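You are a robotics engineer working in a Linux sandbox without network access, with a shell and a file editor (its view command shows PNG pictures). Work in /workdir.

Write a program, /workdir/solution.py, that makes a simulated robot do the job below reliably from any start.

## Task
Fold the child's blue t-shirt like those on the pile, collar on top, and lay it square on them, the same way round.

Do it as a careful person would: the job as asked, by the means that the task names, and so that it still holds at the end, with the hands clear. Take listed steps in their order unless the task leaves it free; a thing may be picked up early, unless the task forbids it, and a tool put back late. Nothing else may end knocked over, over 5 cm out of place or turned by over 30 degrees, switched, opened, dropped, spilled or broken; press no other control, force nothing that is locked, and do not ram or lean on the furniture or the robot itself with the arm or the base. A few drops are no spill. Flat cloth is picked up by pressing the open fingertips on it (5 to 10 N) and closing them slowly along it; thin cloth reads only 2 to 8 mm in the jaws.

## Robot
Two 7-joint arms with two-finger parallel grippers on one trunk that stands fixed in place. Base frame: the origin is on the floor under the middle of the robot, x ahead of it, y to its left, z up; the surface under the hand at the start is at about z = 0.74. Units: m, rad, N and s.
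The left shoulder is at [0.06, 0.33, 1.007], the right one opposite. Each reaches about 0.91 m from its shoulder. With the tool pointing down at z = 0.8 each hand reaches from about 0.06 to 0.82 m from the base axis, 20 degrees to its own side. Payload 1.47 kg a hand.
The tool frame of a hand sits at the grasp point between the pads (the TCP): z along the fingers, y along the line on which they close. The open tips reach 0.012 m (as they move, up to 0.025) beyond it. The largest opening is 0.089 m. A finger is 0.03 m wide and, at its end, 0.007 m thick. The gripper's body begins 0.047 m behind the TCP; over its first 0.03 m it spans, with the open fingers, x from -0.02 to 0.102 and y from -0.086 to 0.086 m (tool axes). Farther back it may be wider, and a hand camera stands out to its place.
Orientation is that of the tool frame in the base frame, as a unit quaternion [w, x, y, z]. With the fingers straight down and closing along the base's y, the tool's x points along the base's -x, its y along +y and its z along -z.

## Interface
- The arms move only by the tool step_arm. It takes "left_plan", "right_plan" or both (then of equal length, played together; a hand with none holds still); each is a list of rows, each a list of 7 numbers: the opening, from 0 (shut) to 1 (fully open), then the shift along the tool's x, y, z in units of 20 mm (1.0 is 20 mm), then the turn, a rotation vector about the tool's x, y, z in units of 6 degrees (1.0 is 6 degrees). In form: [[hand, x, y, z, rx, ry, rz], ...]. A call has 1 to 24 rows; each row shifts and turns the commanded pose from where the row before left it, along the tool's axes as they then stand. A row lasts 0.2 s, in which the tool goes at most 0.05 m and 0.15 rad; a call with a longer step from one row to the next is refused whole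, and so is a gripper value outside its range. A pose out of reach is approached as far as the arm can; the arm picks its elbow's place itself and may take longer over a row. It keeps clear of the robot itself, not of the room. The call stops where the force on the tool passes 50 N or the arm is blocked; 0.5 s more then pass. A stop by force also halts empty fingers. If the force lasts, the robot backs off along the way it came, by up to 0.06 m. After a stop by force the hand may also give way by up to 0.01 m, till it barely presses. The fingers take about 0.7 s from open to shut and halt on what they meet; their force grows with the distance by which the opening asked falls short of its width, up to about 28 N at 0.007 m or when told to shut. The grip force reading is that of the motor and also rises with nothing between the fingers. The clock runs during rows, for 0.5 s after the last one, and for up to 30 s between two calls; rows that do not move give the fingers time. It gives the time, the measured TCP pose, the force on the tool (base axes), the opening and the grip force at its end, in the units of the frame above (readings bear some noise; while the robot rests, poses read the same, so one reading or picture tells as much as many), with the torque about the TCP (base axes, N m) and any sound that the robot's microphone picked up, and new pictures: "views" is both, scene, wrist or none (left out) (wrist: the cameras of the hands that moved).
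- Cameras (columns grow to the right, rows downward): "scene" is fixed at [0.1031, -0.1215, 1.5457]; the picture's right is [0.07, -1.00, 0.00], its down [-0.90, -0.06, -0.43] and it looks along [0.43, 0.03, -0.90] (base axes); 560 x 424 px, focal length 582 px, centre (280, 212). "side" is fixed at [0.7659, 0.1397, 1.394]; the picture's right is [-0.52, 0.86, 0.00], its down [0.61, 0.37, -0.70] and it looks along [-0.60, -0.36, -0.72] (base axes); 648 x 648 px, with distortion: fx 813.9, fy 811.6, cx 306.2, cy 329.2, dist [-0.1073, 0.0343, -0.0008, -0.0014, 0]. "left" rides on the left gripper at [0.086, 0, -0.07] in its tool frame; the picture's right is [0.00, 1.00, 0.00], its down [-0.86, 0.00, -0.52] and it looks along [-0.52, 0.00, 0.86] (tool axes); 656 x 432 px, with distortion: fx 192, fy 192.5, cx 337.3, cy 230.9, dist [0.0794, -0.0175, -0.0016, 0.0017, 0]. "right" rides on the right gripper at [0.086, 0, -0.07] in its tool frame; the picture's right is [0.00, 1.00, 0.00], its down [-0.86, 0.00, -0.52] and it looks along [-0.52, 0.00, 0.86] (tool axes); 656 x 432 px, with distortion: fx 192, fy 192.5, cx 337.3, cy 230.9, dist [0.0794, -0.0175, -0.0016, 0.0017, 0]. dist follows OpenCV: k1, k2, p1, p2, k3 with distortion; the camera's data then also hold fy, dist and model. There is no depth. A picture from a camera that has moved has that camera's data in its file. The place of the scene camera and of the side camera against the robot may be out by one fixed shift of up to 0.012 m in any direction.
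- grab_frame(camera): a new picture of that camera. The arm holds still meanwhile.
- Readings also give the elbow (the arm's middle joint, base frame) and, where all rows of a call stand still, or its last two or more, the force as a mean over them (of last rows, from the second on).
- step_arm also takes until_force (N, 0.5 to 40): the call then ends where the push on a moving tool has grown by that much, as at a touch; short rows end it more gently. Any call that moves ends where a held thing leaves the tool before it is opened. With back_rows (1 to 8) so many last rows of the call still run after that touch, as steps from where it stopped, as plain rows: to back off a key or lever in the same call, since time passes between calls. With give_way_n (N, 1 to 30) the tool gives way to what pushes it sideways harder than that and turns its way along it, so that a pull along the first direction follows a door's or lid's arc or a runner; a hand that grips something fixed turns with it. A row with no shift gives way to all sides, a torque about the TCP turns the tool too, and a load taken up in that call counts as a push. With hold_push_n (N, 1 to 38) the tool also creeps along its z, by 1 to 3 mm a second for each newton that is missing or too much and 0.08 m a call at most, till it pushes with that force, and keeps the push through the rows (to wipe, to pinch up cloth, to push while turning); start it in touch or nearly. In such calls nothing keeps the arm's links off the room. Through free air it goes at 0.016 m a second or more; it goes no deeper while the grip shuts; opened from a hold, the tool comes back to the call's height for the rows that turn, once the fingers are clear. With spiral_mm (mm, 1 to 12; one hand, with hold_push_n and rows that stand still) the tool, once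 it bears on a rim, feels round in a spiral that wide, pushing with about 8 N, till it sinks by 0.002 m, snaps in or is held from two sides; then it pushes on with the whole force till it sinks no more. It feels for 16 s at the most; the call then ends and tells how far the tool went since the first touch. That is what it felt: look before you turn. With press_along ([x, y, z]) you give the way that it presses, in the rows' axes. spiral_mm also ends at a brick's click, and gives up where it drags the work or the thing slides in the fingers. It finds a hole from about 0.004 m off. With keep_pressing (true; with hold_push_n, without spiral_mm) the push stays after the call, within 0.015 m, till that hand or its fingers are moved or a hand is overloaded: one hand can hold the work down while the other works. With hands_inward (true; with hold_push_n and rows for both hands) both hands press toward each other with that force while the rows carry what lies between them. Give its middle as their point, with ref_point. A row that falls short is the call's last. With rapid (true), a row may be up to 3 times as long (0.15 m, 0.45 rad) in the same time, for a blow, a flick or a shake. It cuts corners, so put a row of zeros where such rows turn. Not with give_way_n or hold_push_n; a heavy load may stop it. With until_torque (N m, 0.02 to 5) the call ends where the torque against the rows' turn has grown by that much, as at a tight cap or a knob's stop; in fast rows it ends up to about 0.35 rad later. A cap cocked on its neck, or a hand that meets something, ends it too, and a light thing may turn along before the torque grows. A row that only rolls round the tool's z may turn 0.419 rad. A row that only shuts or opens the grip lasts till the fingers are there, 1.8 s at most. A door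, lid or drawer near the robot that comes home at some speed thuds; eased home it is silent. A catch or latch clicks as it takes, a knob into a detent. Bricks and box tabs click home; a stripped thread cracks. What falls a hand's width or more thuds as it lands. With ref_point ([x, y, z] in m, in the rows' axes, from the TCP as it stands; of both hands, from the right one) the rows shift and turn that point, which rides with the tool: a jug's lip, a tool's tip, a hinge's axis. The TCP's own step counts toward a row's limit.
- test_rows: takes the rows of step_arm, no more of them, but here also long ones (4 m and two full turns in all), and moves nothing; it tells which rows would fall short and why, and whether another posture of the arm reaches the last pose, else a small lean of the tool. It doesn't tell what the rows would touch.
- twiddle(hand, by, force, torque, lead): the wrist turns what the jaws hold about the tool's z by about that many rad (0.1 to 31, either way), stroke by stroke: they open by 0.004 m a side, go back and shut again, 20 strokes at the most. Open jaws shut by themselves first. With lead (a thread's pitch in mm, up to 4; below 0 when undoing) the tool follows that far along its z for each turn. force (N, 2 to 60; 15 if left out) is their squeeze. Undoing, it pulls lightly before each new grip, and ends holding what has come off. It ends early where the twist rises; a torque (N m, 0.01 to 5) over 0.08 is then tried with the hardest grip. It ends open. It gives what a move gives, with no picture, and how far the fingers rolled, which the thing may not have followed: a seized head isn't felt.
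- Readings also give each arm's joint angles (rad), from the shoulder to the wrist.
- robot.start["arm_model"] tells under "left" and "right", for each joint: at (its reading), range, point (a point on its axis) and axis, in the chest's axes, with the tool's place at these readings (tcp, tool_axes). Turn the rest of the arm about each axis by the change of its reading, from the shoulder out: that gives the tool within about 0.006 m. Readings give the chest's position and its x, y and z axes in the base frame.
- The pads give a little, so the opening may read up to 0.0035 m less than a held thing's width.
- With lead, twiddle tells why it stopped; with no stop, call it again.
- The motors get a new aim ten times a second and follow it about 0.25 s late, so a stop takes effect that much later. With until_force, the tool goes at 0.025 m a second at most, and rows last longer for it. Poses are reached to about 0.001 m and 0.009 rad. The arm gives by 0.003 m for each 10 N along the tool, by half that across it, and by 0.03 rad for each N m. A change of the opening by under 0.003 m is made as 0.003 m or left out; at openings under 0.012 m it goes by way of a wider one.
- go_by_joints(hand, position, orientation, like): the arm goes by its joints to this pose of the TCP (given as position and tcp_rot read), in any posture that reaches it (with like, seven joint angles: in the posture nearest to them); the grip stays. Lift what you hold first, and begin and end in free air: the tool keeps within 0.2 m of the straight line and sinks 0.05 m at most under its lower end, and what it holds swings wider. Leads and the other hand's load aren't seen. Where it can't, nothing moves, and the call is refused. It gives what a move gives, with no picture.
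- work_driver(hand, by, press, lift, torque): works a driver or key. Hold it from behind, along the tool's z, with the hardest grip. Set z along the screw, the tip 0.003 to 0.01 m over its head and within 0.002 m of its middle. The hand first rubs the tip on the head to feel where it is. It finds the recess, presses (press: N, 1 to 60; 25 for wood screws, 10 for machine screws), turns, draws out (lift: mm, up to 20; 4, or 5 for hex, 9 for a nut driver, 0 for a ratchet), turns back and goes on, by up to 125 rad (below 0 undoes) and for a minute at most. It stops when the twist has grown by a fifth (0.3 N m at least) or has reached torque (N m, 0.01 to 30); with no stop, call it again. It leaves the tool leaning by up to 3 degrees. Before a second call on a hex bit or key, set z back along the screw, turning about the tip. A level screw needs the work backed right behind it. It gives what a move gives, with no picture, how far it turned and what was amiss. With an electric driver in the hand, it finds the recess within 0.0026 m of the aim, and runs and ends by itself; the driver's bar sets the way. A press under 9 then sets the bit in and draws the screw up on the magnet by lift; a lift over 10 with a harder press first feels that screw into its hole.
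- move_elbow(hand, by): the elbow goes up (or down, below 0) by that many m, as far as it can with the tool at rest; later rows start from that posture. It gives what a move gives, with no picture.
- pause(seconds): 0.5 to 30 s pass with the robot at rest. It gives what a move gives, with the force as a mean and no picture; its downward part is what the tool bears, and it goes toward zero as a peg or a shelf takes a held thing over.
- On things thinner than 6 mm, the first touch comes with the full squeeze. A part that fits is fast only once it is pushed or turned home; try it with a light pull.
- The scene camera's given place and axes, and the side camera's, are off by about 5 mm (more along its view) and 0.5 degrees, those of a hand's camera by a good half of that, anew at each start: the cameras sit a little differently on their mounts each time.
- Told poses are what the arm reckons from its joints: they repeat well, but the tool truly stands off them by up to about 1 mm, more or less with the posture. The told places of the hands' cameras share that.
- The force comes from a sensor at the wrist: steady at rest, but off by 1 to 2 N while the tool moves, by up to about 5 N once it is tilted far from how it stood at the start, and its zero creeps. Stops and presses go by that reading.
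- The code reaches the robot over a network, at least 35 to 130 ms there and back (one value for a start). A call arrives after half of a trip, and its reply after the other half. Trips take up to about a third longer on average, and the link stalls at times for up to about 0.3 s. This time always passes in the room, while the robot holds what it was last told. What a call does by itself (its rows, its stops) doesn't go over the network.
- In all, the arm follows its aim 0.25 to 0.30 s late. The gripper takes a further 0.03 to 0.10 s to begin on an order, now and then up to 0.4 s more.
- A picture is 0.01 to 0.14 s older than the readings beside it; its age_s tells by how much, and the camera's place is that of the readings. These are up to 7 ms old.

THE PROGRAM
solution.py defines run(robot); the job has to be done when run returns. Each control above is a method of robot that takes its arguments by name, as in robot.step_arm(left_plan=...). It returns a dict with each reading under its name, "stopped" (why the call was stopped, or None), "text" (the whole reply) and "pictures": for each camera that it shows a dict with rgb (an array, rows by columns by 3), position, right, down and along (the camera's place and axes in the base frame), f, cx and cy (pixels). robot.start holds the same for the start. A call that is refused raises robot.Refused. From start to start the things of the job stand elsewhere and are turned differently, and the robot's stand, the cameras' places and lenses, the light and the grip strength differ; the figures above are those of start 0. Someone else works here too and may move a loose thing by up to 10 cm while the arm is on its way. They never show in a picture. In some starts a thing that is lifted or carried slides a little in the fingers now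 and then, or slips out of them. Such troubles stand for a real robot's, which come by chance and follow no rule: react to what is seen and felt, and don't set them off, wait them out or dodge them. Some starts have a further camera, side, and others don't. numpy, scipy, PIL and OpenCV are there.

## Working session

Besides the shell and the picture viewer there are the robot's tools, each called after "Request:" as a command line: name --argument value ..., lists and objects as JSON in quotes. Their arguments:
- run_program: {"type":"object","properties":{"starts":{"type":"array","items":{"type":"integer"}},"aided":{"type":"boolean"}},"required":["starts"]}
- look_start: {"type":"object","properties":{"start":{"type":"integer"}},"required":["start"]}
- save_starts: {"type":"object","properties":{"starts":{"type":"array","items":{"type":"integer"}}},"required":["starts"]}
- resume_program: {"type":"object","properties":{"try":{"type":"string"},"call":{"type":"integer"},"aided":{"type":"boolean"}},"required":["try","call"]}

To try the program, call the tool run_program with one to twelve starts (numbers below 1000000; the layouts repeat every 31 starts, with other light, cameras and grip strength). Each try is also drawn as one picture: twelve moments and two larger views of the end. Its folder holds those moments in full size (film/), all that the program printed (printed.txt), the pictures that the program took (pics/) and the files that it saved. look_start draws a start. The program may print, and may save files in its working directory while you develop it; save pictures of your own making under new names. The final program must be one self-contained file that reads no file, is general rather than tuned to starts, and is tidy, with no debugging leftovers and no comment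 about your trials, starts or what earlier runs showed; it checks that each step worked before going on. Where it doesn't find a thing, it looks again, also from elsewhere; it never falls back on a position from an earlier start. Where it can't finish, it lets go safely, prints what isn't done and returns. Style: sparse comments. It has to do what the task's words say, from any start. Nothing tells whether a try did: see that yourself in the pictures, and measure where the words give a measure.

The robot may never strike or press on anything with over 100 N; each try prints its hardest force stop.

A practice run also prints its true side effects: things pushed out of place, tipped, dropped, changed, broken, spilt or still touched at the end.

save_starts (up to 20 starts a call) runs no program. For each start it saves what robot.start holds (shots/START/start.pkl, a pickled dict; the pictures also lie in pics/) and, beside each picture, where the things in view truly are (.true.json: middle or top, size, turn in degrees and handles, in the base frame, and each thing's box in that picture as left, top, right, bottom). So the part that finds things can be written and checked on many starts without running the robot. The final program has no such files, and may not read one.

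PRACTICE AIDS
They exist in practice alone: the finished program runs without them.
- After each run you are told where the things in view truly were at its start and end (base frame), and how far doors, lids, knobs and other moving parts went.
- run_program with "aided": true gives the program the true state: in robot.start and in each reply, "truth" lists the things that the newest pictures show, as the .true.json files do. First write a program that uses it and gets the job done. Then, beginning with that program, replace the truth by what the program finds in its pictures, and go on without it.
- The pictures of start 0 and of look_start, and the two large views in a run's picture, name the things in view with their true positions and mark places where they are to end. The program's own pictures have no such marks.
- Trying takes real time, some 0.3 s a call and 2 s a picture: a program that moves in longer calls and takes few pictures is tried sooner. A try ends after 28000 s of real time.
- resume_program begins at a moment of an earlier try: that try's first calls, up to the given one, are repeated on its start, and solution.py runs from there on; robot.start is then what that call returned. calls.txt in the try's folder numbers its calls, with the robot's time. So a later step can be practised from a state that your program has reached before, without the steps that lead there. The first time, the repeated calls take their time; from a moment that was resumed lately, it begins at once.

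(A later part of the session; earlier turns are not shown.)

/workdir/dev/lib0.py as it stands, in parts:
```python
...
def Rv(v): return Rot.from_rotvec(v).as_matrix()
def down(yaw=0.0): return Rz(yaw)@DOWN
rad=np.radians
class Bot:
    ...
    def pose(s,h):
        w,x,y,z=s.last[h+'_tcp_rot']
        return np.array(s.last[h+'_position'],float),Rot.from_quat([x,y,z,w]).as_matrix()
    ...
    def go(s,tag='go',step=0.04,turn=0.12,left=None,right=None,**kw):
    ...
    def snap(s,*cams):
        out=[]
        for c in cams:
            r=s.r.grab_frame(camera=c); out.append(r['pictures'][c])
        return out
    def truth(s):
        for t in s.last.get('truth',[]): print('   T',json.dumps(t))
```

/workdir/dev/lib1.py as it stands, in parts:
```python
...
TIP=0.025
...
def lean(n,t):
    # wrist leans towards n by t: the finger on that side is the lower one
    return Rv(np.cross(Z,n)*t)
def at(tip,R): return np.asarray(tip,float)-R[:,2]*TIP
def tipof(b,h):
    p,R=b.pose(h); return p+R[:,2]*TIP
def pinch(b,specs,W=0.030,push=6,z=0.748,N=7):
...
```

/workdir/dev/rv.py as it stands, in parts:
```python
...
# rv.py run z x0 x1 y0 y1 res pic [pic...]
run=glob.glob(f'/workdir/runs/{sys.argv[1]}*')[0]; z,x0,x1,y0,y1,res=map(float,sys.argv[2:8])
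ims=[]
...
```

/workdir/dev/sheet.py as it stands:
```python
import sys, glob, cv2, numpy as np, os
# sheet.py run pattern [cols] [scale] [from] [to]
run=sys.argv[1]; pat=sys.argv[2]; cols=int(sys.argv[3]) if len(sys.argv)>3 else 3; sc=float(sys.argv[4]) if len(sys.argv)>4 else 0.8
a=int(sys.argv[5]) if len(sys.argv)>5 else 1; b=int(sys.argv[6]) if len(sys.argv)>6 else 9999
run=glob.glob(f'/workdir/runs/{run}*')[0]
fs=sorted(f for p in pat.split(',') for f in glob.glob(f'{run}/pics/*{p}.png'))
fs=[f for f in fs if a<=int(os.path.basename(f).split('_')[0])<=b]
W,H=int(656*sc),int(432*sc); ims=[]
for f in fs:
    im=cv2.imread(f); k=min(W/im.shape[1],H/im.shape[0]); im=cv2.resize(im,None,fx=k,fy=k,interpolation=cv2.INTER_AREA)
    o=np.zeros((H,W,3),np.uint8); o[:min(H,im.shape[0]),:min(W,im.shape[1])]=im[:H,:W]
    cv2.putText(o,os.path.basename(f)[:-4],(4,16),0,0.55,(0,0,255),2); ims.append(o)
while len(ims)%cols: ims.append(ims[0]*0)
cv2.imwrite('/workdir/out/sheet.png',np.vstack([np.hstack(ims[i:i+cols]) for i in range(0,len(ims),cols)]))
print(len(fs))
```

```bash
cd /workdir; for r in runs/008* runs/009*; do echo $r; grep -A2 -E '^\[(close|look)|FRAME' $r/printed.txt | cut -c1-100; grep -E 'stop=[^N]|reach' $r/printed.txt | cut -c1-250; done; python3 dev/sheet.py 008 left,right,scene,side 4 0.7 5
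```

```text
runs/008_start12
FRAME [0.2435, 0.0585, 0.0] [0.999983447649383, -0.005753644693034429, 0.0]
[pre] t=5.6 wall=5 stop=None
      left [0.5004, 0.2793, 0.9502] F [0.1, 0.0, 0.0] w 0.0308 ff 0.1 q [0.895, -0.091, -0.763, 2.16
--
[close] t=13.4 wall=44 stop=None
      left [0.586, 0.2898, 0.7678] F [-0.3, 1.7, 6.1] w 0.0023 ff 4.1 q [0.609, 0.593, -0.606, 1.965
      right [0.2635, 0.2088, 0.7664] F [-0.2, 0.3, 5.5] w 0.0039 ff 21.7 q [1.222, 0.675, -0.003, 1.
--
[close] t=29.9 wall=128 stop=None
      left [0.2616, -0.0922, 0.7676] F [-0.3, -1.9, 5.3] w 0.0008 ff 22.2 q [1.356, 0.387, -0.218, 2
      right [0.584, -0.1768, 0.7659] F [0.1, -1.4, 5.6] w 0.0023 ff 8.4 q [0.564, 0.564, -0.332, 1.9
--
[look] t=39.5 wall=170 stop=None
      left [0.4502, 0.2508, 0.9991] F [-0.1, -0.3, 0.2] w 0.0889 ff 0.0 q [1.002, -0.351, -0.712, 2.
      right [0.4496, -0.1481, 1.0016] F [-0.1, 0.1, -0.3] w 0.0889 ff 0.1 q [0.951, -0.173, -0.48, 2
runs/008_start4
FRAME [0.2345, -0.02500000000000001, 0.0] [0.9998702516054213, -0.016108381498821496, 0.0]
[pre] t=5.4 wall=5 stop=None
      left [0.5, 0.2795, 0.9501] F [0.0, -0.2, -0.1] w 0.0314 ff 0.0 q [0.347, -0.073, -0.227, 2.173
--
[close] t=12.6 wall=39 stop=None
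      left [0.5802, 0.2031, 0.7661] F [0.5, 1.6, 5.1] w 0.0026 ff 19.2 q [0.349, 0.513, -0.145, 1.97
      right [0.2554, 0.1256, 0.7661] F [0.2, 0.7, 5.6] w 0.0033 ff 8.7 q [1.251, 0.456, -0.077, 2.04
--
[close] t=31.7 wall=110 stop=None
      left [0.2503, -0.1773, 0.7663] F [0.0, -1.6, 5.6] w 0.0017 ff 6.9 q [1.023, 0.592, 0.223, 1.83
      right [0.5719, -0.2643, 0.7661] F [0.7, -1.0, 4.2] w 0.0023 ff 11.7 q [0.522, 0.515, -0.442, 2
--
[look] t=40.1 wall=150 stop=None
      left [0.4503, 0.2504, 1.0001] F [-0.3, -0.1, 0.0] w 0.0888 ff 0.0 q [0.433, -0.264, -0.211, 2.
      right [0.45, -0.1516, 0.9997] F [0.2, 0.0, 0.1] w 0.0888 ff 0.0 q [1.042, -0.188, -0.571, 2.11
runs/009*
16grep: runs/009*/printed.txt: No such file or directory
grep: runs/009*/printed.txt: No such file or directory
```

View /workdir/out/sheet.png

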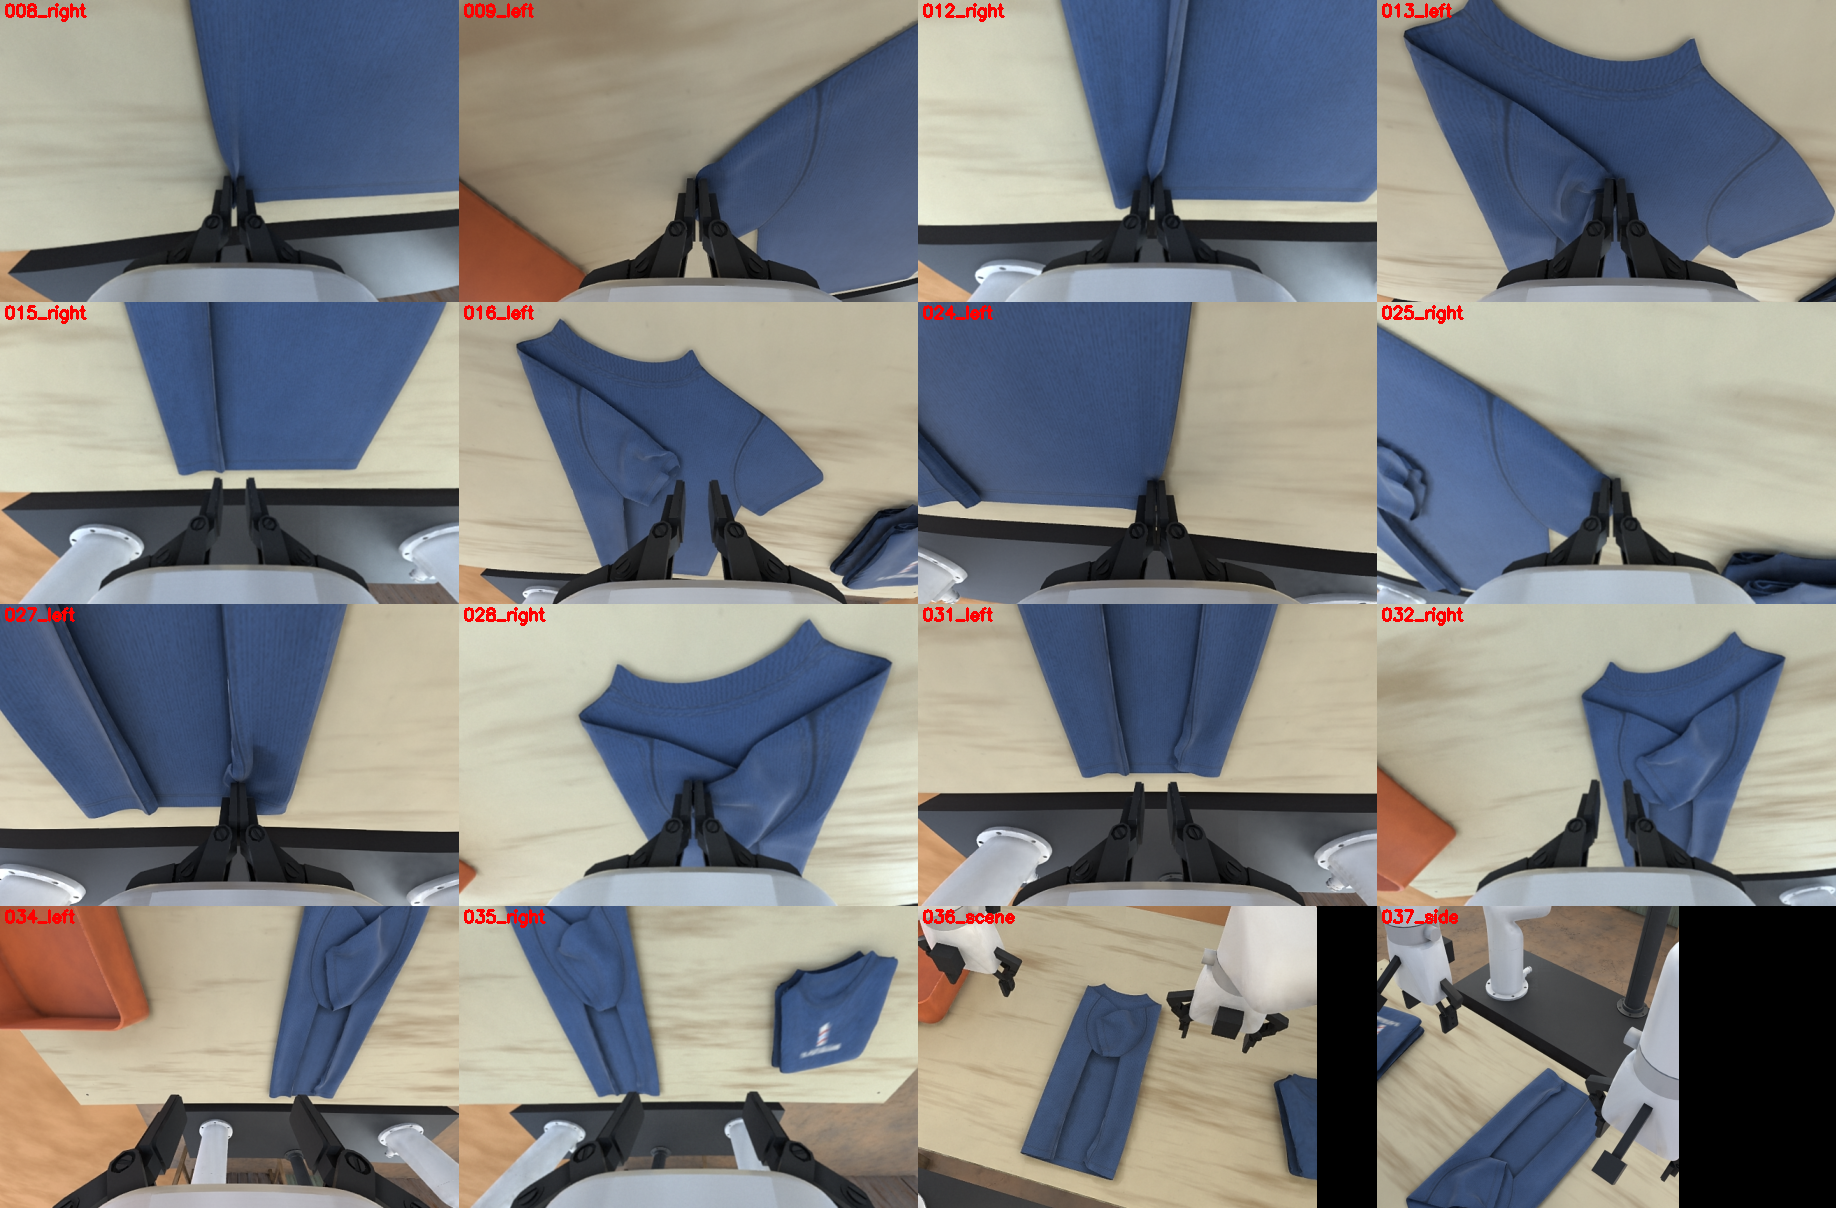

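```bash
cd /workdir; python3 - <<'E'
import cv2, numpy as np
def crop(run,f,x,y,w=160,h=130,k=3): 
    import glob
    return cv2.resize(cv2.imread(sorted(glob.glob(f'/workdir/runs/{run}/pics/{f}.png'))[0])[y:y+h,x:x+w],None,fx=k,fy=k,interpolation=cv2.INTER_CUBIC)
r='008_start12'
a=np.hstack([crop(r,'009_left',260,180),crop(r,'013_left',240,180),crop(r,'016_left',200,170),crop(r,'032_right',230,150)])
b=np.hstack([crop(r,'008_right',260,180),crop(r,'012_right',260,180),crop(r,'024_left',260,180),crop(r,'027_left',260,180)])
im=np.vstack([a,b]); cv2.imwrite('/workdir/out/z.png',(255*(im/255.)**0.7).astype(np.uint8))
E
python3 dev/sheet.py 008_start4 left,right,scene,side 4 0.7 5
```

```text
16
```

View /workdir/out/z.png

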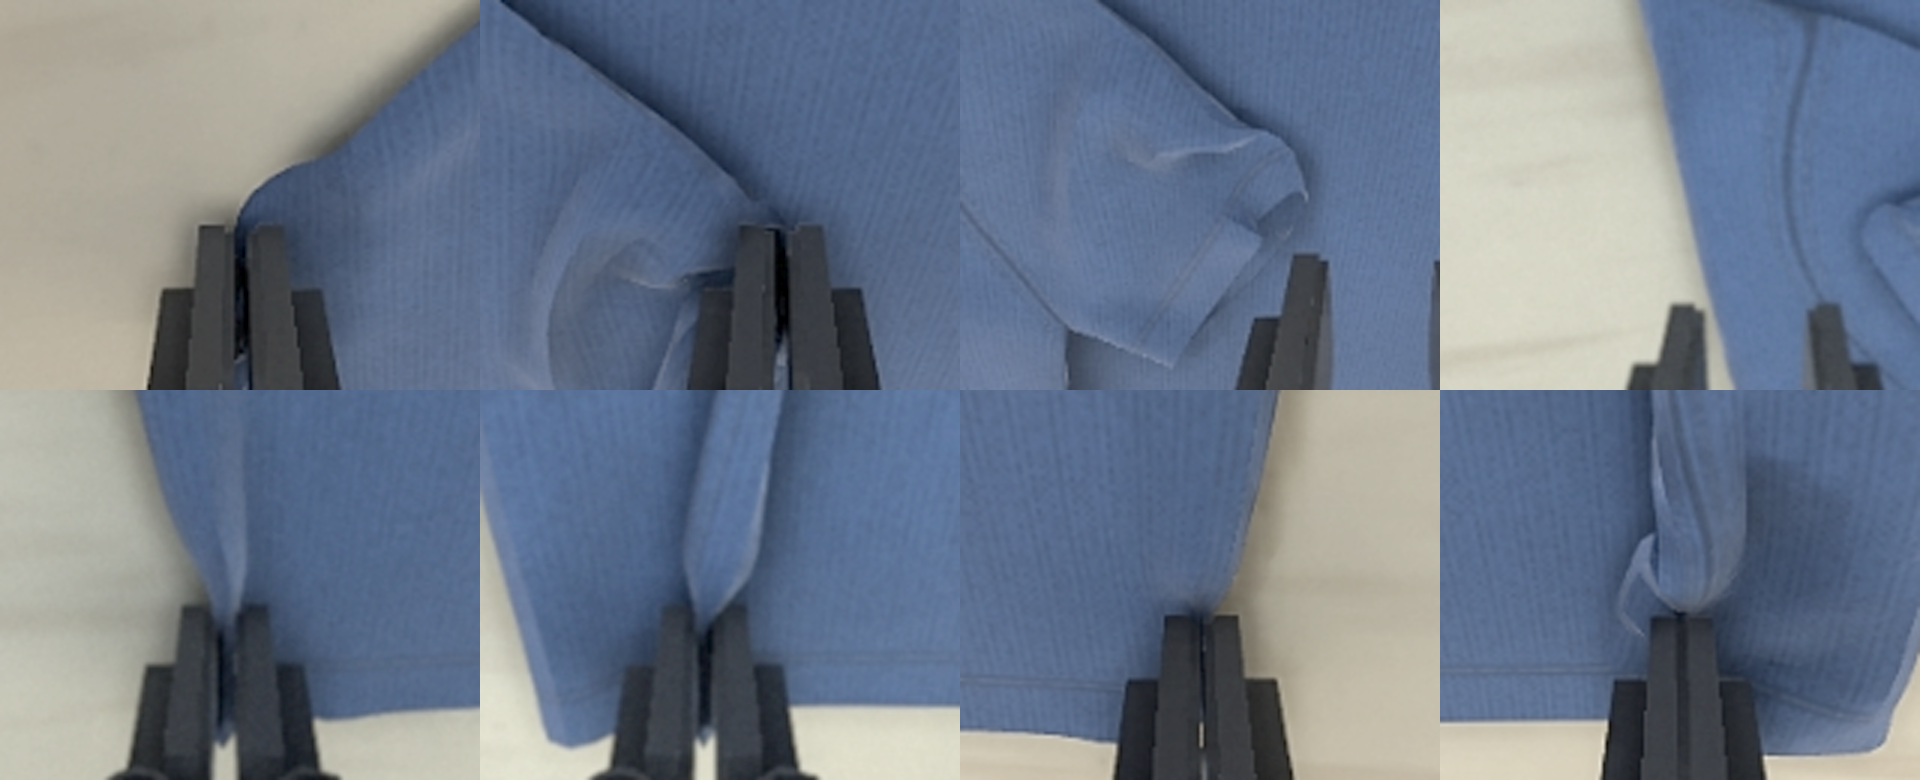

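```bash
cd /workdir; cat >> dev/lib1.py <<'E'
def turn_to(b,targets,ntag=''):
    # targets: hand -> (pos, yaw0, yaw1, grip)
    n=int(max(abs(t[2]-t[1]) for t in targets.values())/1.5)+1
    ways={}
    for h,(p,a0,a1,g) in targets.items():
        p0=b.pose(h)[0]; ways[h]=[(p0+(np.array(p)-p0)*k/n,down(a0+(a1-a0)*k/n),g) for k in range(1,n+1)]
    b.go(ntag,turn=0.14,**ways)
def cross_fold(b,o,u,v,dirn,edge,line,vv=0.066,bite=0.028,t0=rad(9),t1=rad(10),loss=0.025,zend=0.016,hk=0.75,sweep=0.035):
    # dirn=+1: hem goes to collar; -1: collar goes to hem
    yaw=np.arctan2(u[1],u[0]); n=-dirn*u; W=bite+0.008
    flat={'left':lean(v,rad(3))@down(yaw+rad(270)),'right':lean(-v,rad(3))@down(yaw-rad(270))}
    specs={h:(o+u*edge+v*s*vv-n*bite,n,lean(n,t0)@flat[h]) for h,s in (('left',1),('right',-1))}
    b.go('above',**{h:(at(np.r_[(p+n*W/2)[:2],0.79],R),R,W/0.0888) for h,(p,n_,R) in specs.items()})
    pinch(b,specs,W,z=0.752,N=8)
    b.snap('left','right')
    ways={}
    for h in specs:
        q=tipof(b,h); r=abs((q-o)@u-line); c=(q-o)@v; w=[]
        for th in np.linspace(0,np.pi,15)[1:]:
            k=th/np.pi; R=lean(n,t0*(1-k)-t1*k)@flat[h]
            w.append((at(o+u*line+v*c+n*(r*np.cos(th)+loss*k)+Z*(q[2]+hk*r*np.sin(th)+zend*k),R),R,0))
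        ways[h]=w
    b.go('fold1',step=0.045,**{h:w[:9] for h,w in ways.items()})
    b.snap('left','side')
    b.go('fold2',step=0.045,**{h:w[9:] for h,w in ways.items()})
    b.snap('left','right')
    b.go('open',**{h:[(w[-1][0]-n*0.004,None,0.15),(w[-1][0]-n*0.012,None,0.3),(w[-1][0]-n*0.024,None,0.3),(w[-1][0]-n*sweep+Z*0.003,None,0.3),(w[-1][0]-n*(sweep+0.008)+Z*0.02,None,0.3),(w[-1][0]-n*(sweep+0.008)+Z*0.06,None,0.3)] for h,w in ways.items()})
    b.snap('left','right')
E
cat > dev/e6.py <<'E'
def run(robot):
    b=Bot(robot)
    o=np.array([0.2405,0.0555,0]); u=np.array([1.0,0,0]); v=np.cross(Z,u)
    turn_to(b,{'left':([0.3,0.18,0.88],np.pi,rad(270),0.4),'right':([0.3,-0.07,0.88],-np.pi,-rad(270),0.4)})
    cross_fold(b,o,u,v,1,0.0,0.205)
    b.go('look',left=([0.52,0.2,0.95],None,1),right=([0.52,-0.1,0.95],None,1))
    b.snap('left','right','scene','side')
    b.truth()
E
cat dev/lib0.py dev/lib1.py dev/e6.py > solution.py
```

```text
(no output)
```

Request:
resume_program --try "008_start12" --call 31 --aided true

```text
start 12: the program ran to its end; ended at 60 s after 21 calls; force stops 0; side effects: none; picture: runs/009_start12/film.png
truly, at the start (base frame, m): small blue t-shirt middle [0.475, 0.057, 0.742], its own corners (two of the hem, then the upper outer ends) [[0.242, -0.108, 0.742], [0.245, 0.225, 0.742], [0.592, 0.309, 0.743], [0.588, -0.196, 0.743]], the middle of its top edge [0.678, 0.056, 0.742], 100% lying open; folded blue t-shirt middle [0.458, -0.428, 0.771], turned -75.0 degrees; folded blue t-shirt middle [0.468, -0.415, 0.75], turned -77.0 degrees
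truly, at the end (base frame, m): small blue t-shirt middle [0.544, 0.054, 0.752], its own corners (two of the hem, then the upper outer ends) [[0.63, 0.014, 0.755], [0.629, 0.09, 0.753], [0.58, 0.007, 0.746], [0.585, 0.088, 0.75]], the middle of its top edge [0.671, 0.057, 0.742], 30% lying open; folded blue t-shirt middle [0.458, -0.428, 0.771], turned -75.0 degrees; folded blue t-shirt middle [0.468, -0.415, 0.75], turned -77.0 degrees; wash basket middle [0.62, 0.56, 0.782], turned -90.0 degrees
]
[fold1] t=52.6 wall=43 stop=None
      left [0.5077, 0.1221, 0.8982] F [-0.2, -0.2, 0.0] w 0.0043 ff 2.5 q [0.599, 0.176, -0.199, 2.03, 0.122, 0.97, 1.902]
      right [0.506, -0.0112, 0.8958] F [-0.2, 0.1, -0.4] w 0.0043 ff 5.6 q [0.623, 0.342, -0.035, 1.806, 0.105, 1.016, 2.108]
      >> ["left joints allow a turn about the tool's z of: [5.061, -1.222]", "right joints allow a turn about the tool's z of: [1.047, -5.76]"]
[fold2] t=54.6 wall=57 stop=None
      left [0.6022, 0.1212, 0.7843] F [0.2, -0.2, 0.3] w 0.0043 ff 2.3 q [0.499, 0.719, -0.218, 1.546, 0.288, 1.066, 1.735]
      right [0.6011, -0.0109, 0.7828] F [0.1, 0.4, 0.7] w 0.0043 ff 5.3 q [0.511, 0.86, -0.03, 1.29, 0.162, 1.133, 1.984]
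      >> ["left joints allow a turn about the tool's z of: [5.411, -1.571]", "right joints allow a turn about the tool's z of: [1.222, -5.585]"]
[open] t=57.4 wall=70 stop=None
      left [0.6449, 0.1214, 0.8438] F [0.2, -0.3, 0.1] w 0.0273 ff 0.1 q [0.449, 0.787, -0.223, 1.246, 0.269, 1.295, 1.756]
      right [0.6439, -0.0116, 0.8424] F [-0.1, 0.1, 0.0] w 0.0265 ff 0.1 q [0.475, 0.984, -0.038, 0.894, 0.152, 1.405, 1.99]
      >> ["left joints allow a turn about the tool's z of: [5.236, -1.396]", "right joints allow a turn about the tool's z of: [1.222, -5.411]"]
[look] t=60.0 wall=73 stop=None
      left [0.5214, 0.2002, 0.9506] F [0.0, -0.2, 0.1] w 0.0885 ff 0.0 q [0.501, 0.178, -0.291, 1.854, 0.15, 1.283, 1.73]
      right [0.5192, -0.1005, 0.949] F [0.3, 0.1, -0.1] w 0.0889 ff 0.1 q [0.473, 0.271, -0.07, 1.731, 0.14, 1.286, 1.932]
      >> ["left joints allow a turn about the tool's z of: [4.887, -1.396]", "right joints allow a turn about the tool's z of: [1.222, -5.061]"]
   T {"name": "small blue t-shirt", "centre": [0.544, 0.054, 0.752], "corners": [[0.445, 0.153, 0.757], [0.461, -0.043, 0.749], [0.658, -0.041, 0.75], [0.665, 0.146, 0.75]], "top_z": 0.785, "own_corners": [[0.63, 0.014, 0.755], [0.629, 0.09, 0.753], [0.58, 0.007, 0.746], [0.585, 0.088, 0.75]], "lies_open": 0.3, "neck": [0.671, 0.057, 0.742]}
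   T {"name": "folded blue t-shirt", "centre": [0.458, -0.428, 0.771], "size": [0.189, 0.229, 0.021], "yaw": -75.0, "tilt": 0, "foot_top_z": [0.761, 0.782]}
   T {"name": "folded blue t-shirt", "centre": [0.468, -0.415, 0.75], "size": [0.189, 0.229, 0.021], "yaw": -77.0, "tilt": 0, "foot_top_z": [0.738, 0.762]}
   T {"name": "wash basket", "centre": [0.62, 0.56, 0.782], "size": [0.24, 0.31, 0.085], "yaw": -90.0, "tilt": 0, "foot_top_z": [0.74, 0.825]}
```

```bash
cd /workdir; r=runs/009_start12; grep -A2 -E '^\[(close|press|fold)|FRAME' $r/printed.txt | cut -c1-170; grep -E 'stop=[^N]|reach' $r/printed.txt | cut -c1-250; tail -1 $r/calls.txt; python3 dev/sheet.py 009 left,right,scene,side 4 0.7 5
```

```text
[press] t=46.7 wall=10 stop=None
      left [0.2478, 0.1216, 0.7691] F [-0.6, 0.5, 3.2] w 0.0359 ff 0.4 q [0.651, -0.209, 0.197, 3.03, -0.253, 0.176, 2.655]
      right [0.2481, -0.0116, 0.7683] F [-0.5, -1.7, 5.3] w 0.0359 ff 0.7 q [0.895, 0.065, 0.129, 2.7, -0.433, 0.274, 3.005]
--
[close] t=49.1 wall=23 stop=None
      left [0.2638, 0.1214, 0.769] F [-1.3, -0.8, 4.1] w 0.0043 ff 3.1 q [0.614, -0.169, 0.178, 2.997, -0.271, 0.166, 2.618]
      right [0.2652, -0.0108, 0.7677] F [-1.6, 0.7, 5.1] w 0.0047 ff 6.0 q [0.876, 0.089, 0.11, 2.672, -0.45, 0.269, 2.981]
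--
[fold1] t=52.6 wall=43 stop=None
      left [0.5077, 0.1221, 0.8982] F [-0.2, -0.2, 0.0] w 0.0043 ff 2.5 q [0.599, 0.176, -0.199, 2.03, 0.122, 0.97, 1.902]
      right [0.506, -0.0112, 0.8958] F [-0.2, 0.1, -0.4] w 0.0043 ff 5.6 q [0.623, 0.342, -0.035, 1.806, 0.105, 1.016, 2.108]
--
[fold2] t=54.6 wall=57 stop=None
      left [0.6022, 0.1212, 0.7843] F [0.2, -0.2, 0.3] w 0.0043 ff 2.3 q [0.499, 0.719, -0.218, 1.546, 0.288, 1.066, 1.735]
      right [0.6011, -0.0109, 0.7828] F [0.1, 0.4, 0.7] w 0.0043 ff 5.3 q [0.511, 0.86, -0.03, 1.29, 0.162, 1.133, 1.984]
52 60.3 s grab_frame
13
```

View /workdir/out/sheet.png

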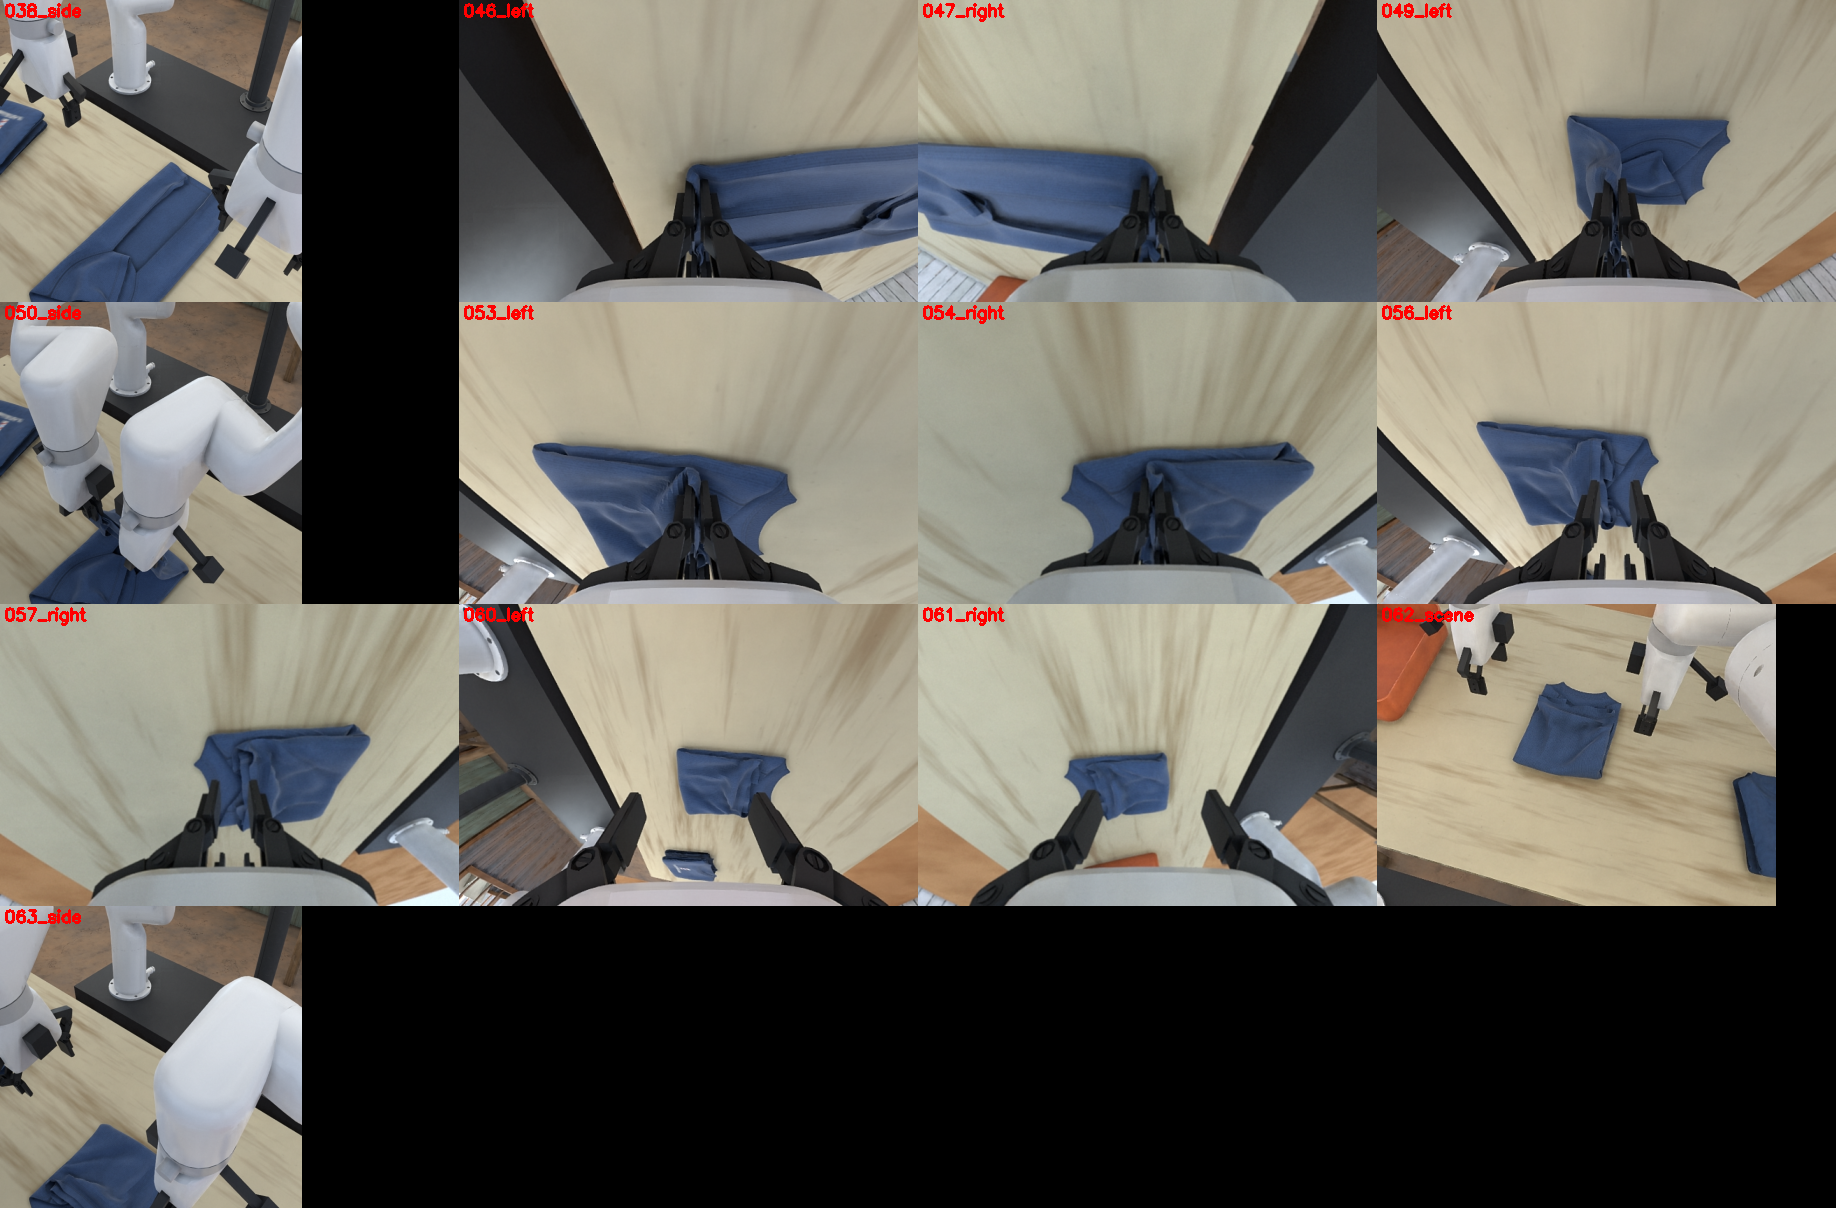

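```bash
cd /workdir; cat > dev/crop.py <<'E'
import sys, glob, cv2, numpy as np
# crop.py run cols k  name:x:y:w:h ...
run=glob.glob(f'/workdir/runs/{sys.argv[1]}*')[0]; cols=int(sys.argv[2]); W,H=int(sys.argv[3]),int(sys.argv[4]); ims=[]
for a in sys.argv[5:]:
    n,x,y,w=a.split(':'); x,y,w=int(x),int(y),int(w); h=w*H//W
    im=cv2.imread(sorted(glob.glob(f'{run}/pics/{n}*.png'))[0])
    im=cv2.copyMakeBorder(im,300,300,300,300,cv2.BORDER_CONSTANT)[300+y-h//2:300+y+h//2,300+x-w//2:300+x+w//2]
    im=cv2.resize(im,(W,H),interpolation=cv2.INTER_CUBIC); im=(255*(im/255.)**0.7).astype(np.uint8)
    cv2.putText(im,n,(4,16),0,0.55,(0,0,255),2); ims.append(im)
while len(ims)%cols: ims.append(ims[0]*0)
cv2.imwrite('/workdir/out/z.png',np.vstack([np.hstack(ims[i:i+cols]) for i in range(0,len(ims),cols)]))
E
python3 dev/crop.py 009 3 600 420 046:380:270:260 049:370:240:280 053:300:270:400 054:390:270:400 056:280:250:300 062:270:180:260
```

```text
(no output)
```

View /workdir/out/z.png

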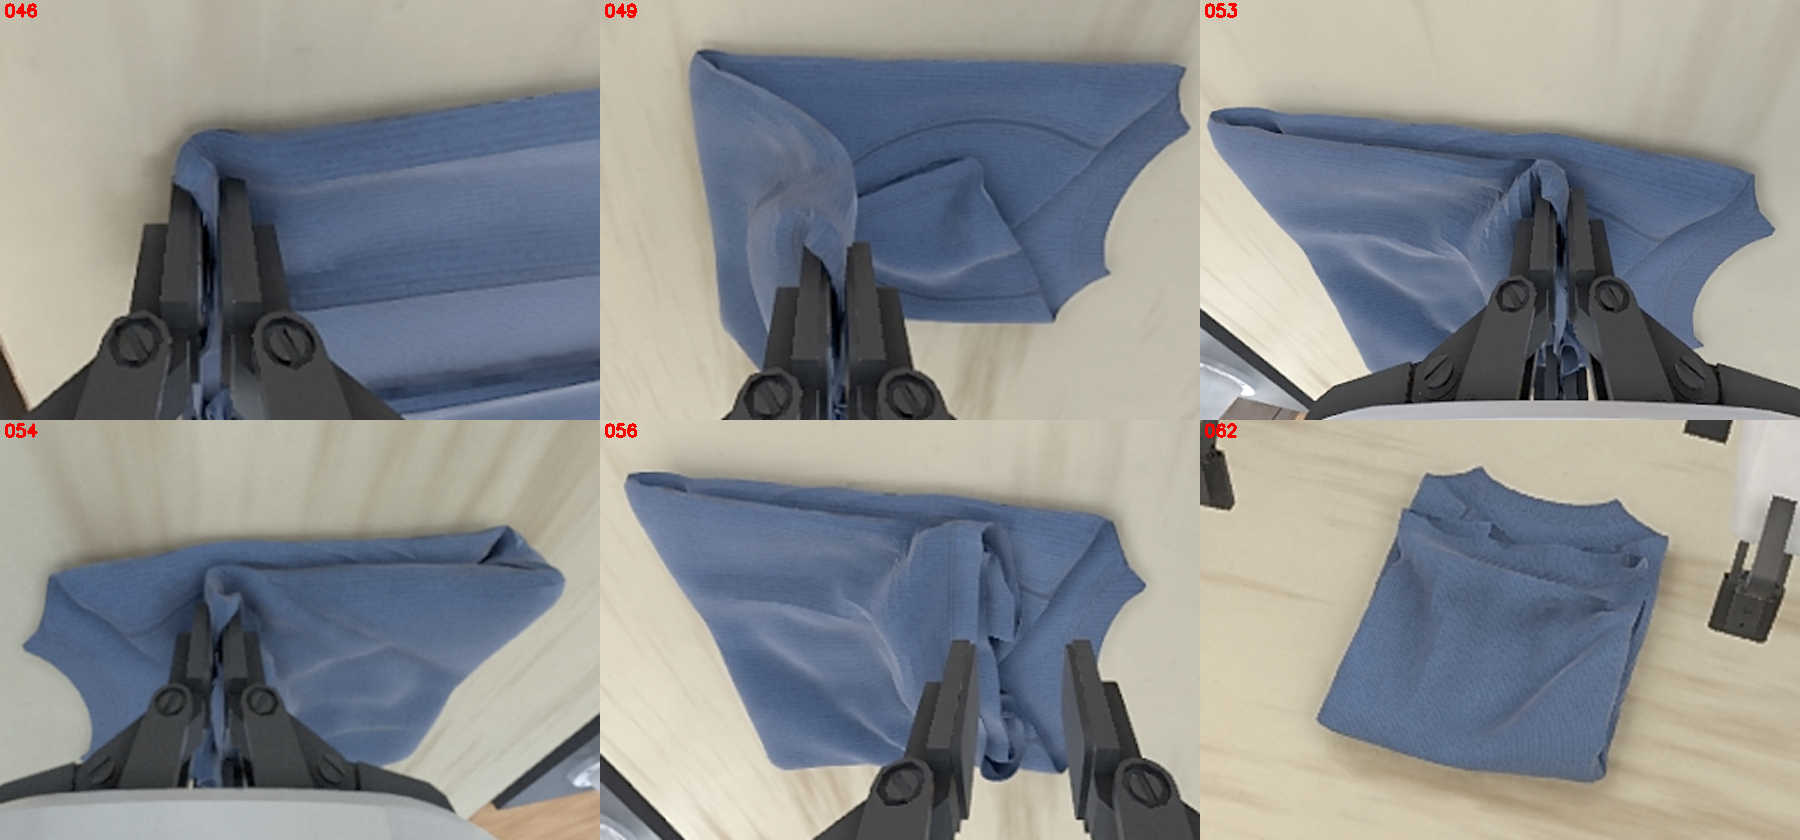

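```bash
cd /workdir; cat >> dev/lib1.py <<'E'
def ext(W): return 0.012+np.sqrt(0.055**2-(0.0355-(0.0889-W)/2)**2)-0.042
def lookat(cam,target,up=Z):
    # tool pose whose camera is at cam and looks at target, a little above the fingers
    a=np.array(target,float)-cam; a/=np.linalg.norm(a)
    r=np.cross(a,up); r/=np.linalg.norm(r); d=np.cross(a,r)
    C=np.stack([r,d,a],1)@Rv([-rad(15),0,0])
    T=np.array([[0,1,0],[-0.857,0,-0.515],[-0.515,0,0.857]]).T
    R=C@T.T; U,_,V=np.linalg.svd(R); R=U@V
    return np.array(cam)-R@np.array([0.086,0,-0.07]),R
def scoop(b,h,edge,d,F,t=rad(35),W=0.055,under=0.022,pics=()):
    n=-d; R=lean(n,t)@F
    c=lean(n,t)@n   # towards the lower finger
    def tcp(low,w): return low-c*(w/2+0.007)-R[:,2]*ext(w)
    g=W/0.0888
    p=np.array(edge,float)+n*0.018
    b.go('above',**{h:(tcp(np.r_[p[:2],0.79],W),R,g)})
    b.go('low',**{h:(tcp(np.r_[p[:2],0.746],W),R,g)})
    b.go('touch',step=0.003,until_force=2.5,**{h:(tcp(np.r_[p[:2],0.734],W),R,g)})
    low=b.pose(h)[0]+c*(W/2+0.007)+R[:,2]*ext(W); print('table',low)
    low[2]+=0.0005
    b.snap(*pics)
    low=low+d*0.018
    w=[(tcp(low,W),R,g)]
    for k in np.linspace(0,1,8)[1:]:
        ww=W+(0.02-W)*k; w.append((tcp(low+d*(under+0.006)*k,ww),R,ww/0.0888))
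    b.go('slide',step=0.01,**{h:w})
    b.snap(*pics)
    low=low+d*(under+0.006)
    b.go('shut',**{h:[(tcp(low+Z*0.003,0.015),R,0.12),(tcp(low+Z*0.006,0.012),R,0.0),(tcp(low+Z*0.008,0.012),R,0.0),(tcp(low+Z*0.008,0.012),R,0.0)]})
    b.snap(*pics)
E
cat > dev/e7.py <<'E'
def run(robot):
    b=Bot(robot)
    u=np.array([1.0,0,0]); v=np.cross(Z,u)
    turn_to(b,{'right':([0.42,-0.05,0.92],-rad(270),-rad(90),0.6),'left':([0.5,0.3,0.92],rad(270),rad(270),1)})
    cam=lookat(np.array([0.50,0.36,0.93]),[0.47,0.05,0.77]); print(cam)
    b.go('watch',left=cam)
    F=down(-rad(90))
    scoop(b,'right',[0.453,0.055,0],u,F,pics=('left','right'))
    q=tipof(b,'right'); L=0.2; w=[]
    for th in np.linspace(0,np.pi/2,7)[1:]:
        R=lean(-u,rad(35)*(1-th/(np.pi/2)))@F
        w.append((at(q+u*0.6*L*(1-np.cos(th))+Z*(L+0.07)*np.sin(th),R),R,0))
    b.go('lift',right=w[:3]); b.snap('left')
    b.go('lift',right=w[3:]); b.snap('left','side')
    pc=np.array([0.461,-0.424,0]); pa=rad(14.5); pu=np.array([np.cos(pa),np.sin(pa),0])
    top=0.782
    start=pc+pu*(0.115+0.03)+Z*(top+0.235+TIP)
    turn_to(b,{'right':(start,-rad(90),-rad(270)+pa,0)},'carried')
    b.go('watch',left=lookat(np.array([0.50,-0.02,0.98]),[0.47,-0.42,0.82]))
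    b.snap('left','right','scene')
    F=down(-rad(270)+pa); w=[]
    end=pc-pu*(0.115-0.02)
    for th in np.linspace(0,np.pi/2,11)[1:]:
        R=lean(-pu,rad(20)*min(1,th/0.4))@F
        x=(0.115+0.03)-(0.24)*np.sin(th); z=top+0.012+0.205*np.cos(th)
        w.append((at(pc+pu*x+Z*z,R),R,0))
    b.go('lay',step=0.03,right=w[:3]); b.snap('left')
    b.go('lay',step=0.03,right=w[3:6]); b.snap('left')
    b.go('lay',step=0.03,right=w[6:]); b.snap('left','right')
    p=w[-1][0]
    b.go('open',right=[(p-pu*0.004,None,0.25),(p-pu*0.012,None,0.45),(p-pu*0.024+Z*0.005,None,0.45),(p-pu*0.036+Z*0.015,None,0.45),(p-pu*0.045+Z*0.03,None,0.45),(p-pu*0.045+Z*0.09,None,0.45)])
    b.snap('left','right')
    b.go('look',right=(pc+np.array([0,0.05,0.97]),F,1))
    b.snap('left','right','scene')
    b.truth()
E
cat dev/lib0.py dev/lib1.py dev/e7.py > solution.py; python3 - <<'E'
exec(open('/workdir/dev/lib0.py').read()); exec(open('/workdir/dev/lib1.py').read())
print(lookat(np.array([0.50,0.36,0.93]),[0.47,0.05,0.77])); print(lookat(np.array([0.50,-0.02,0.98]),[0.47,-0.42,0.82])); print(down(rad(270)))
E
```

```text
(array([0.49499273, 0.30825818, 0.83205251]), array([[-1.86893715e-02, -9.95350014e-01, -9.44936924e-02],
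       [-1.93123505e-01,  9.63241949e-02, -9.76434822e-01],
       [ 9.80996442e-01,  4.30969616e-17, -1.94025722e-01]]))
(array([ 0.4954346 , -0.08087199,  0.88742701]), array([[-7.48395153e-03, -9.97199310e-01, -7.44145606e-02],
       [-9.97860204e-02,  7.47899482e-02, -9.92194141e-01],
       [ 9.94980774e-01,  2.08740777e-16, -1.00066275e-01]]))
[[ 2.22044605e-16  1.00000000e+00  0.00000000e+00]
 [ 1.00000000e+00 -2.22044605e-16  0.00000000e+00]
 [ 0.00000000e+00  0.00000000e+00 -1.00000000e+00]]
```

```bash
cd /workdir; sed -i 's/np.array(\[0.50,0.36,0.93\])/np.array([0.46,0.34,0.98])/' dev/e7.py; cat dev/lib0.py dev/lib1.py dev/e7.py > solution.py
```

```text
(no output)
```

Request:
resume_program --try "009_start12" --call 52 --aided true

```text
start 12: the program ran to its end; ended at 107 s after 38 calls; force stops 0; side effects: none; picture: runs/010_start12/film.png
truly, at the start (base frame, m): small blue t-shirt middle [0.475, 0.057, 0.742], its own corners (two of the hem, then the upper outer ends) [[0.242, -0.108, 0.742], [0.245, 0.225, 0.742], [0.592, 0.309, 0.743], [0.588, -0.196, 0.743]], the middle of its top edge [0.678, 0.056, 0.742], 100% lying open; folded blue t-shirt middle [0.458, -0.428, 0.771], turned -75.0 degrees; folded blue t-shirt middle [0.468, -0.415, 0.75], turned -77.0 degrees
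truly, at the end (base frame, m): small blue t-shirt middle [0.398, -0.436, 0.8], its own corners (two of the hem, then the upper outer ends) [[0.423, -0.385, 0.783], [0.441, -0.466, 0.785], [0.415, -0.388, 0.796], [0.45, -0.439, 0.808]], the middle of its top edge [0.536, -0.398, 0.787], 26% lying open; folded blue t-shirt middle [0.458, -0.428, 0.771], turned -75.0 degrees; folded blue t-shirt middle [0.468, -0.415, 0.75], turned -77.0 degrees
 -5.585]"]
[lay] t=96.9 wall=158 stop=None
      left [0.4949, -0.0799, 0.8878] F [-0.1, 0.3, 0.3] w 0.0885 ff 0.0 q [2.36, -1.834, -1.752, 2.11, -0.609, 0.305, -1.293]
      right [0.4867, -0.4161, 0.9998] F [-0.3, 0.2, -0.2] w 0.0066 ff 18.1 q [0.054, -0.368, -0.298, 2.407, 0.089, 0.778, 1.025]
      >> ["right joints allow a turn about the tool's z of: [2.269, -4.887]"]
[lay] t=99.6 wall=171 stop=None
      left [0.495, -0.0799, 0.8877] F [0.2, 0.4, 0.0] w 0.0885 ff 0.1 q [2.36, -1.834, -1.752, 2.11, -0.609, 0.304, -1.293]
      right [0.406, -0.4388, 0.9387] F [-0.5, 0.1, -0.2] w 0.0066 ff 18.4 q [-0.045, -0.564, -0.354, 2.717, 0.026, 0.677, 0.927]
      >> ["right joints allow a turn about the tool's z of: [2.967, -4.887]"]
[lay] t=101.9 wall=187 stop=None
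      left [0.4949, -0.0798, 0.8878] F [0.2, 0.4, 0.2] w 0.0885 ff 0.1 q [2.36, -1.833, -1.752, 2.11, -0.609, 0.304, -1.293]
      right [0.3612, -0.4505, 0.8197] F [-0.3, 0.6, 5.3] w 0.007 ff 18.1 q [0.065, -0.382, -0.597, 2.974, 0.122, 0.232, 0.675]
      >> ["right joints allow a turn about the tool's z of: [2.793, -4.712]"]
[open] t=104.2 wall=201 stop=None
      left [0.495, -0.0799, 0.8877] F [0.3, 0.4, 0.1] w 0.0885 ff 0.2 q [2.36, -1.834, -1.752, 2.11, -0.609, 0.304, -1.293]
      right [0.3167, -0.4606, 0.906] F [-0.3, 0.1, 0.2] w 0.0402 ff 0.0 q [-0.293, -0.838, -0.377, 2.955, -0.045, 0.749, 0.761]
      >> ["right joints allow a turn about the tool's z of: [3.142, -4.712]"]
[look] t=106.8 wall=205 stop=None
      left [0.4951, -0.0801, 0.8876] F [0.2, 0.3, 0.3] w 0.0885 ff 0.0 q [2.36, -1.834, -1.752, 2.108, -0.609, 0.304, -1.293]
      right [0.4602, -0.3758, 0.9709] F [-0.3, 0.2, 0.1] w 0.0889 ff 0.0 q [-0.099, -0.225, -0.016, 2.267, -0.002, 1.096, 1.206]
      >> ["right joints allow a turn about the tool's z of: [1.92, -4.363]"]
   T {"name": "small blue t-shirt", "centre": [0.398, -0.436, 0.8], "corners": [[0.286, -0.385, 0.797], [0.343, -0.546, 0.797], [0.572, -0.429, 0.79], [0.513, -0.359, 0.783]], "top_z": 0.831, "own_corners": [[0.423, -0.385, 0.783], [0.441, -0.466, 0.785], [0.415, -0.388, 0.796], [0.45, -0.439, 0.808]], "lies_open": 0.26, "neck": [0.536, -0.398, 0.787]}
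   T {"name": "folded blue t-shirt", "centre": [0.458, -0.428, 0.771], "size": [0.189, 0.229, 0.021], "yaw": -75.0, "tilt": 0, "foot_top_z": [0.761, 0.782]}
   T {"name": "folded blue t-shirt", "centre": [0.468, -0.415, 0.75], "size": [0.189, 0.229, 0.021], "yaw": -77.0, "tilt": 0, "foot_top_z": [0.738, 0.762]}
```

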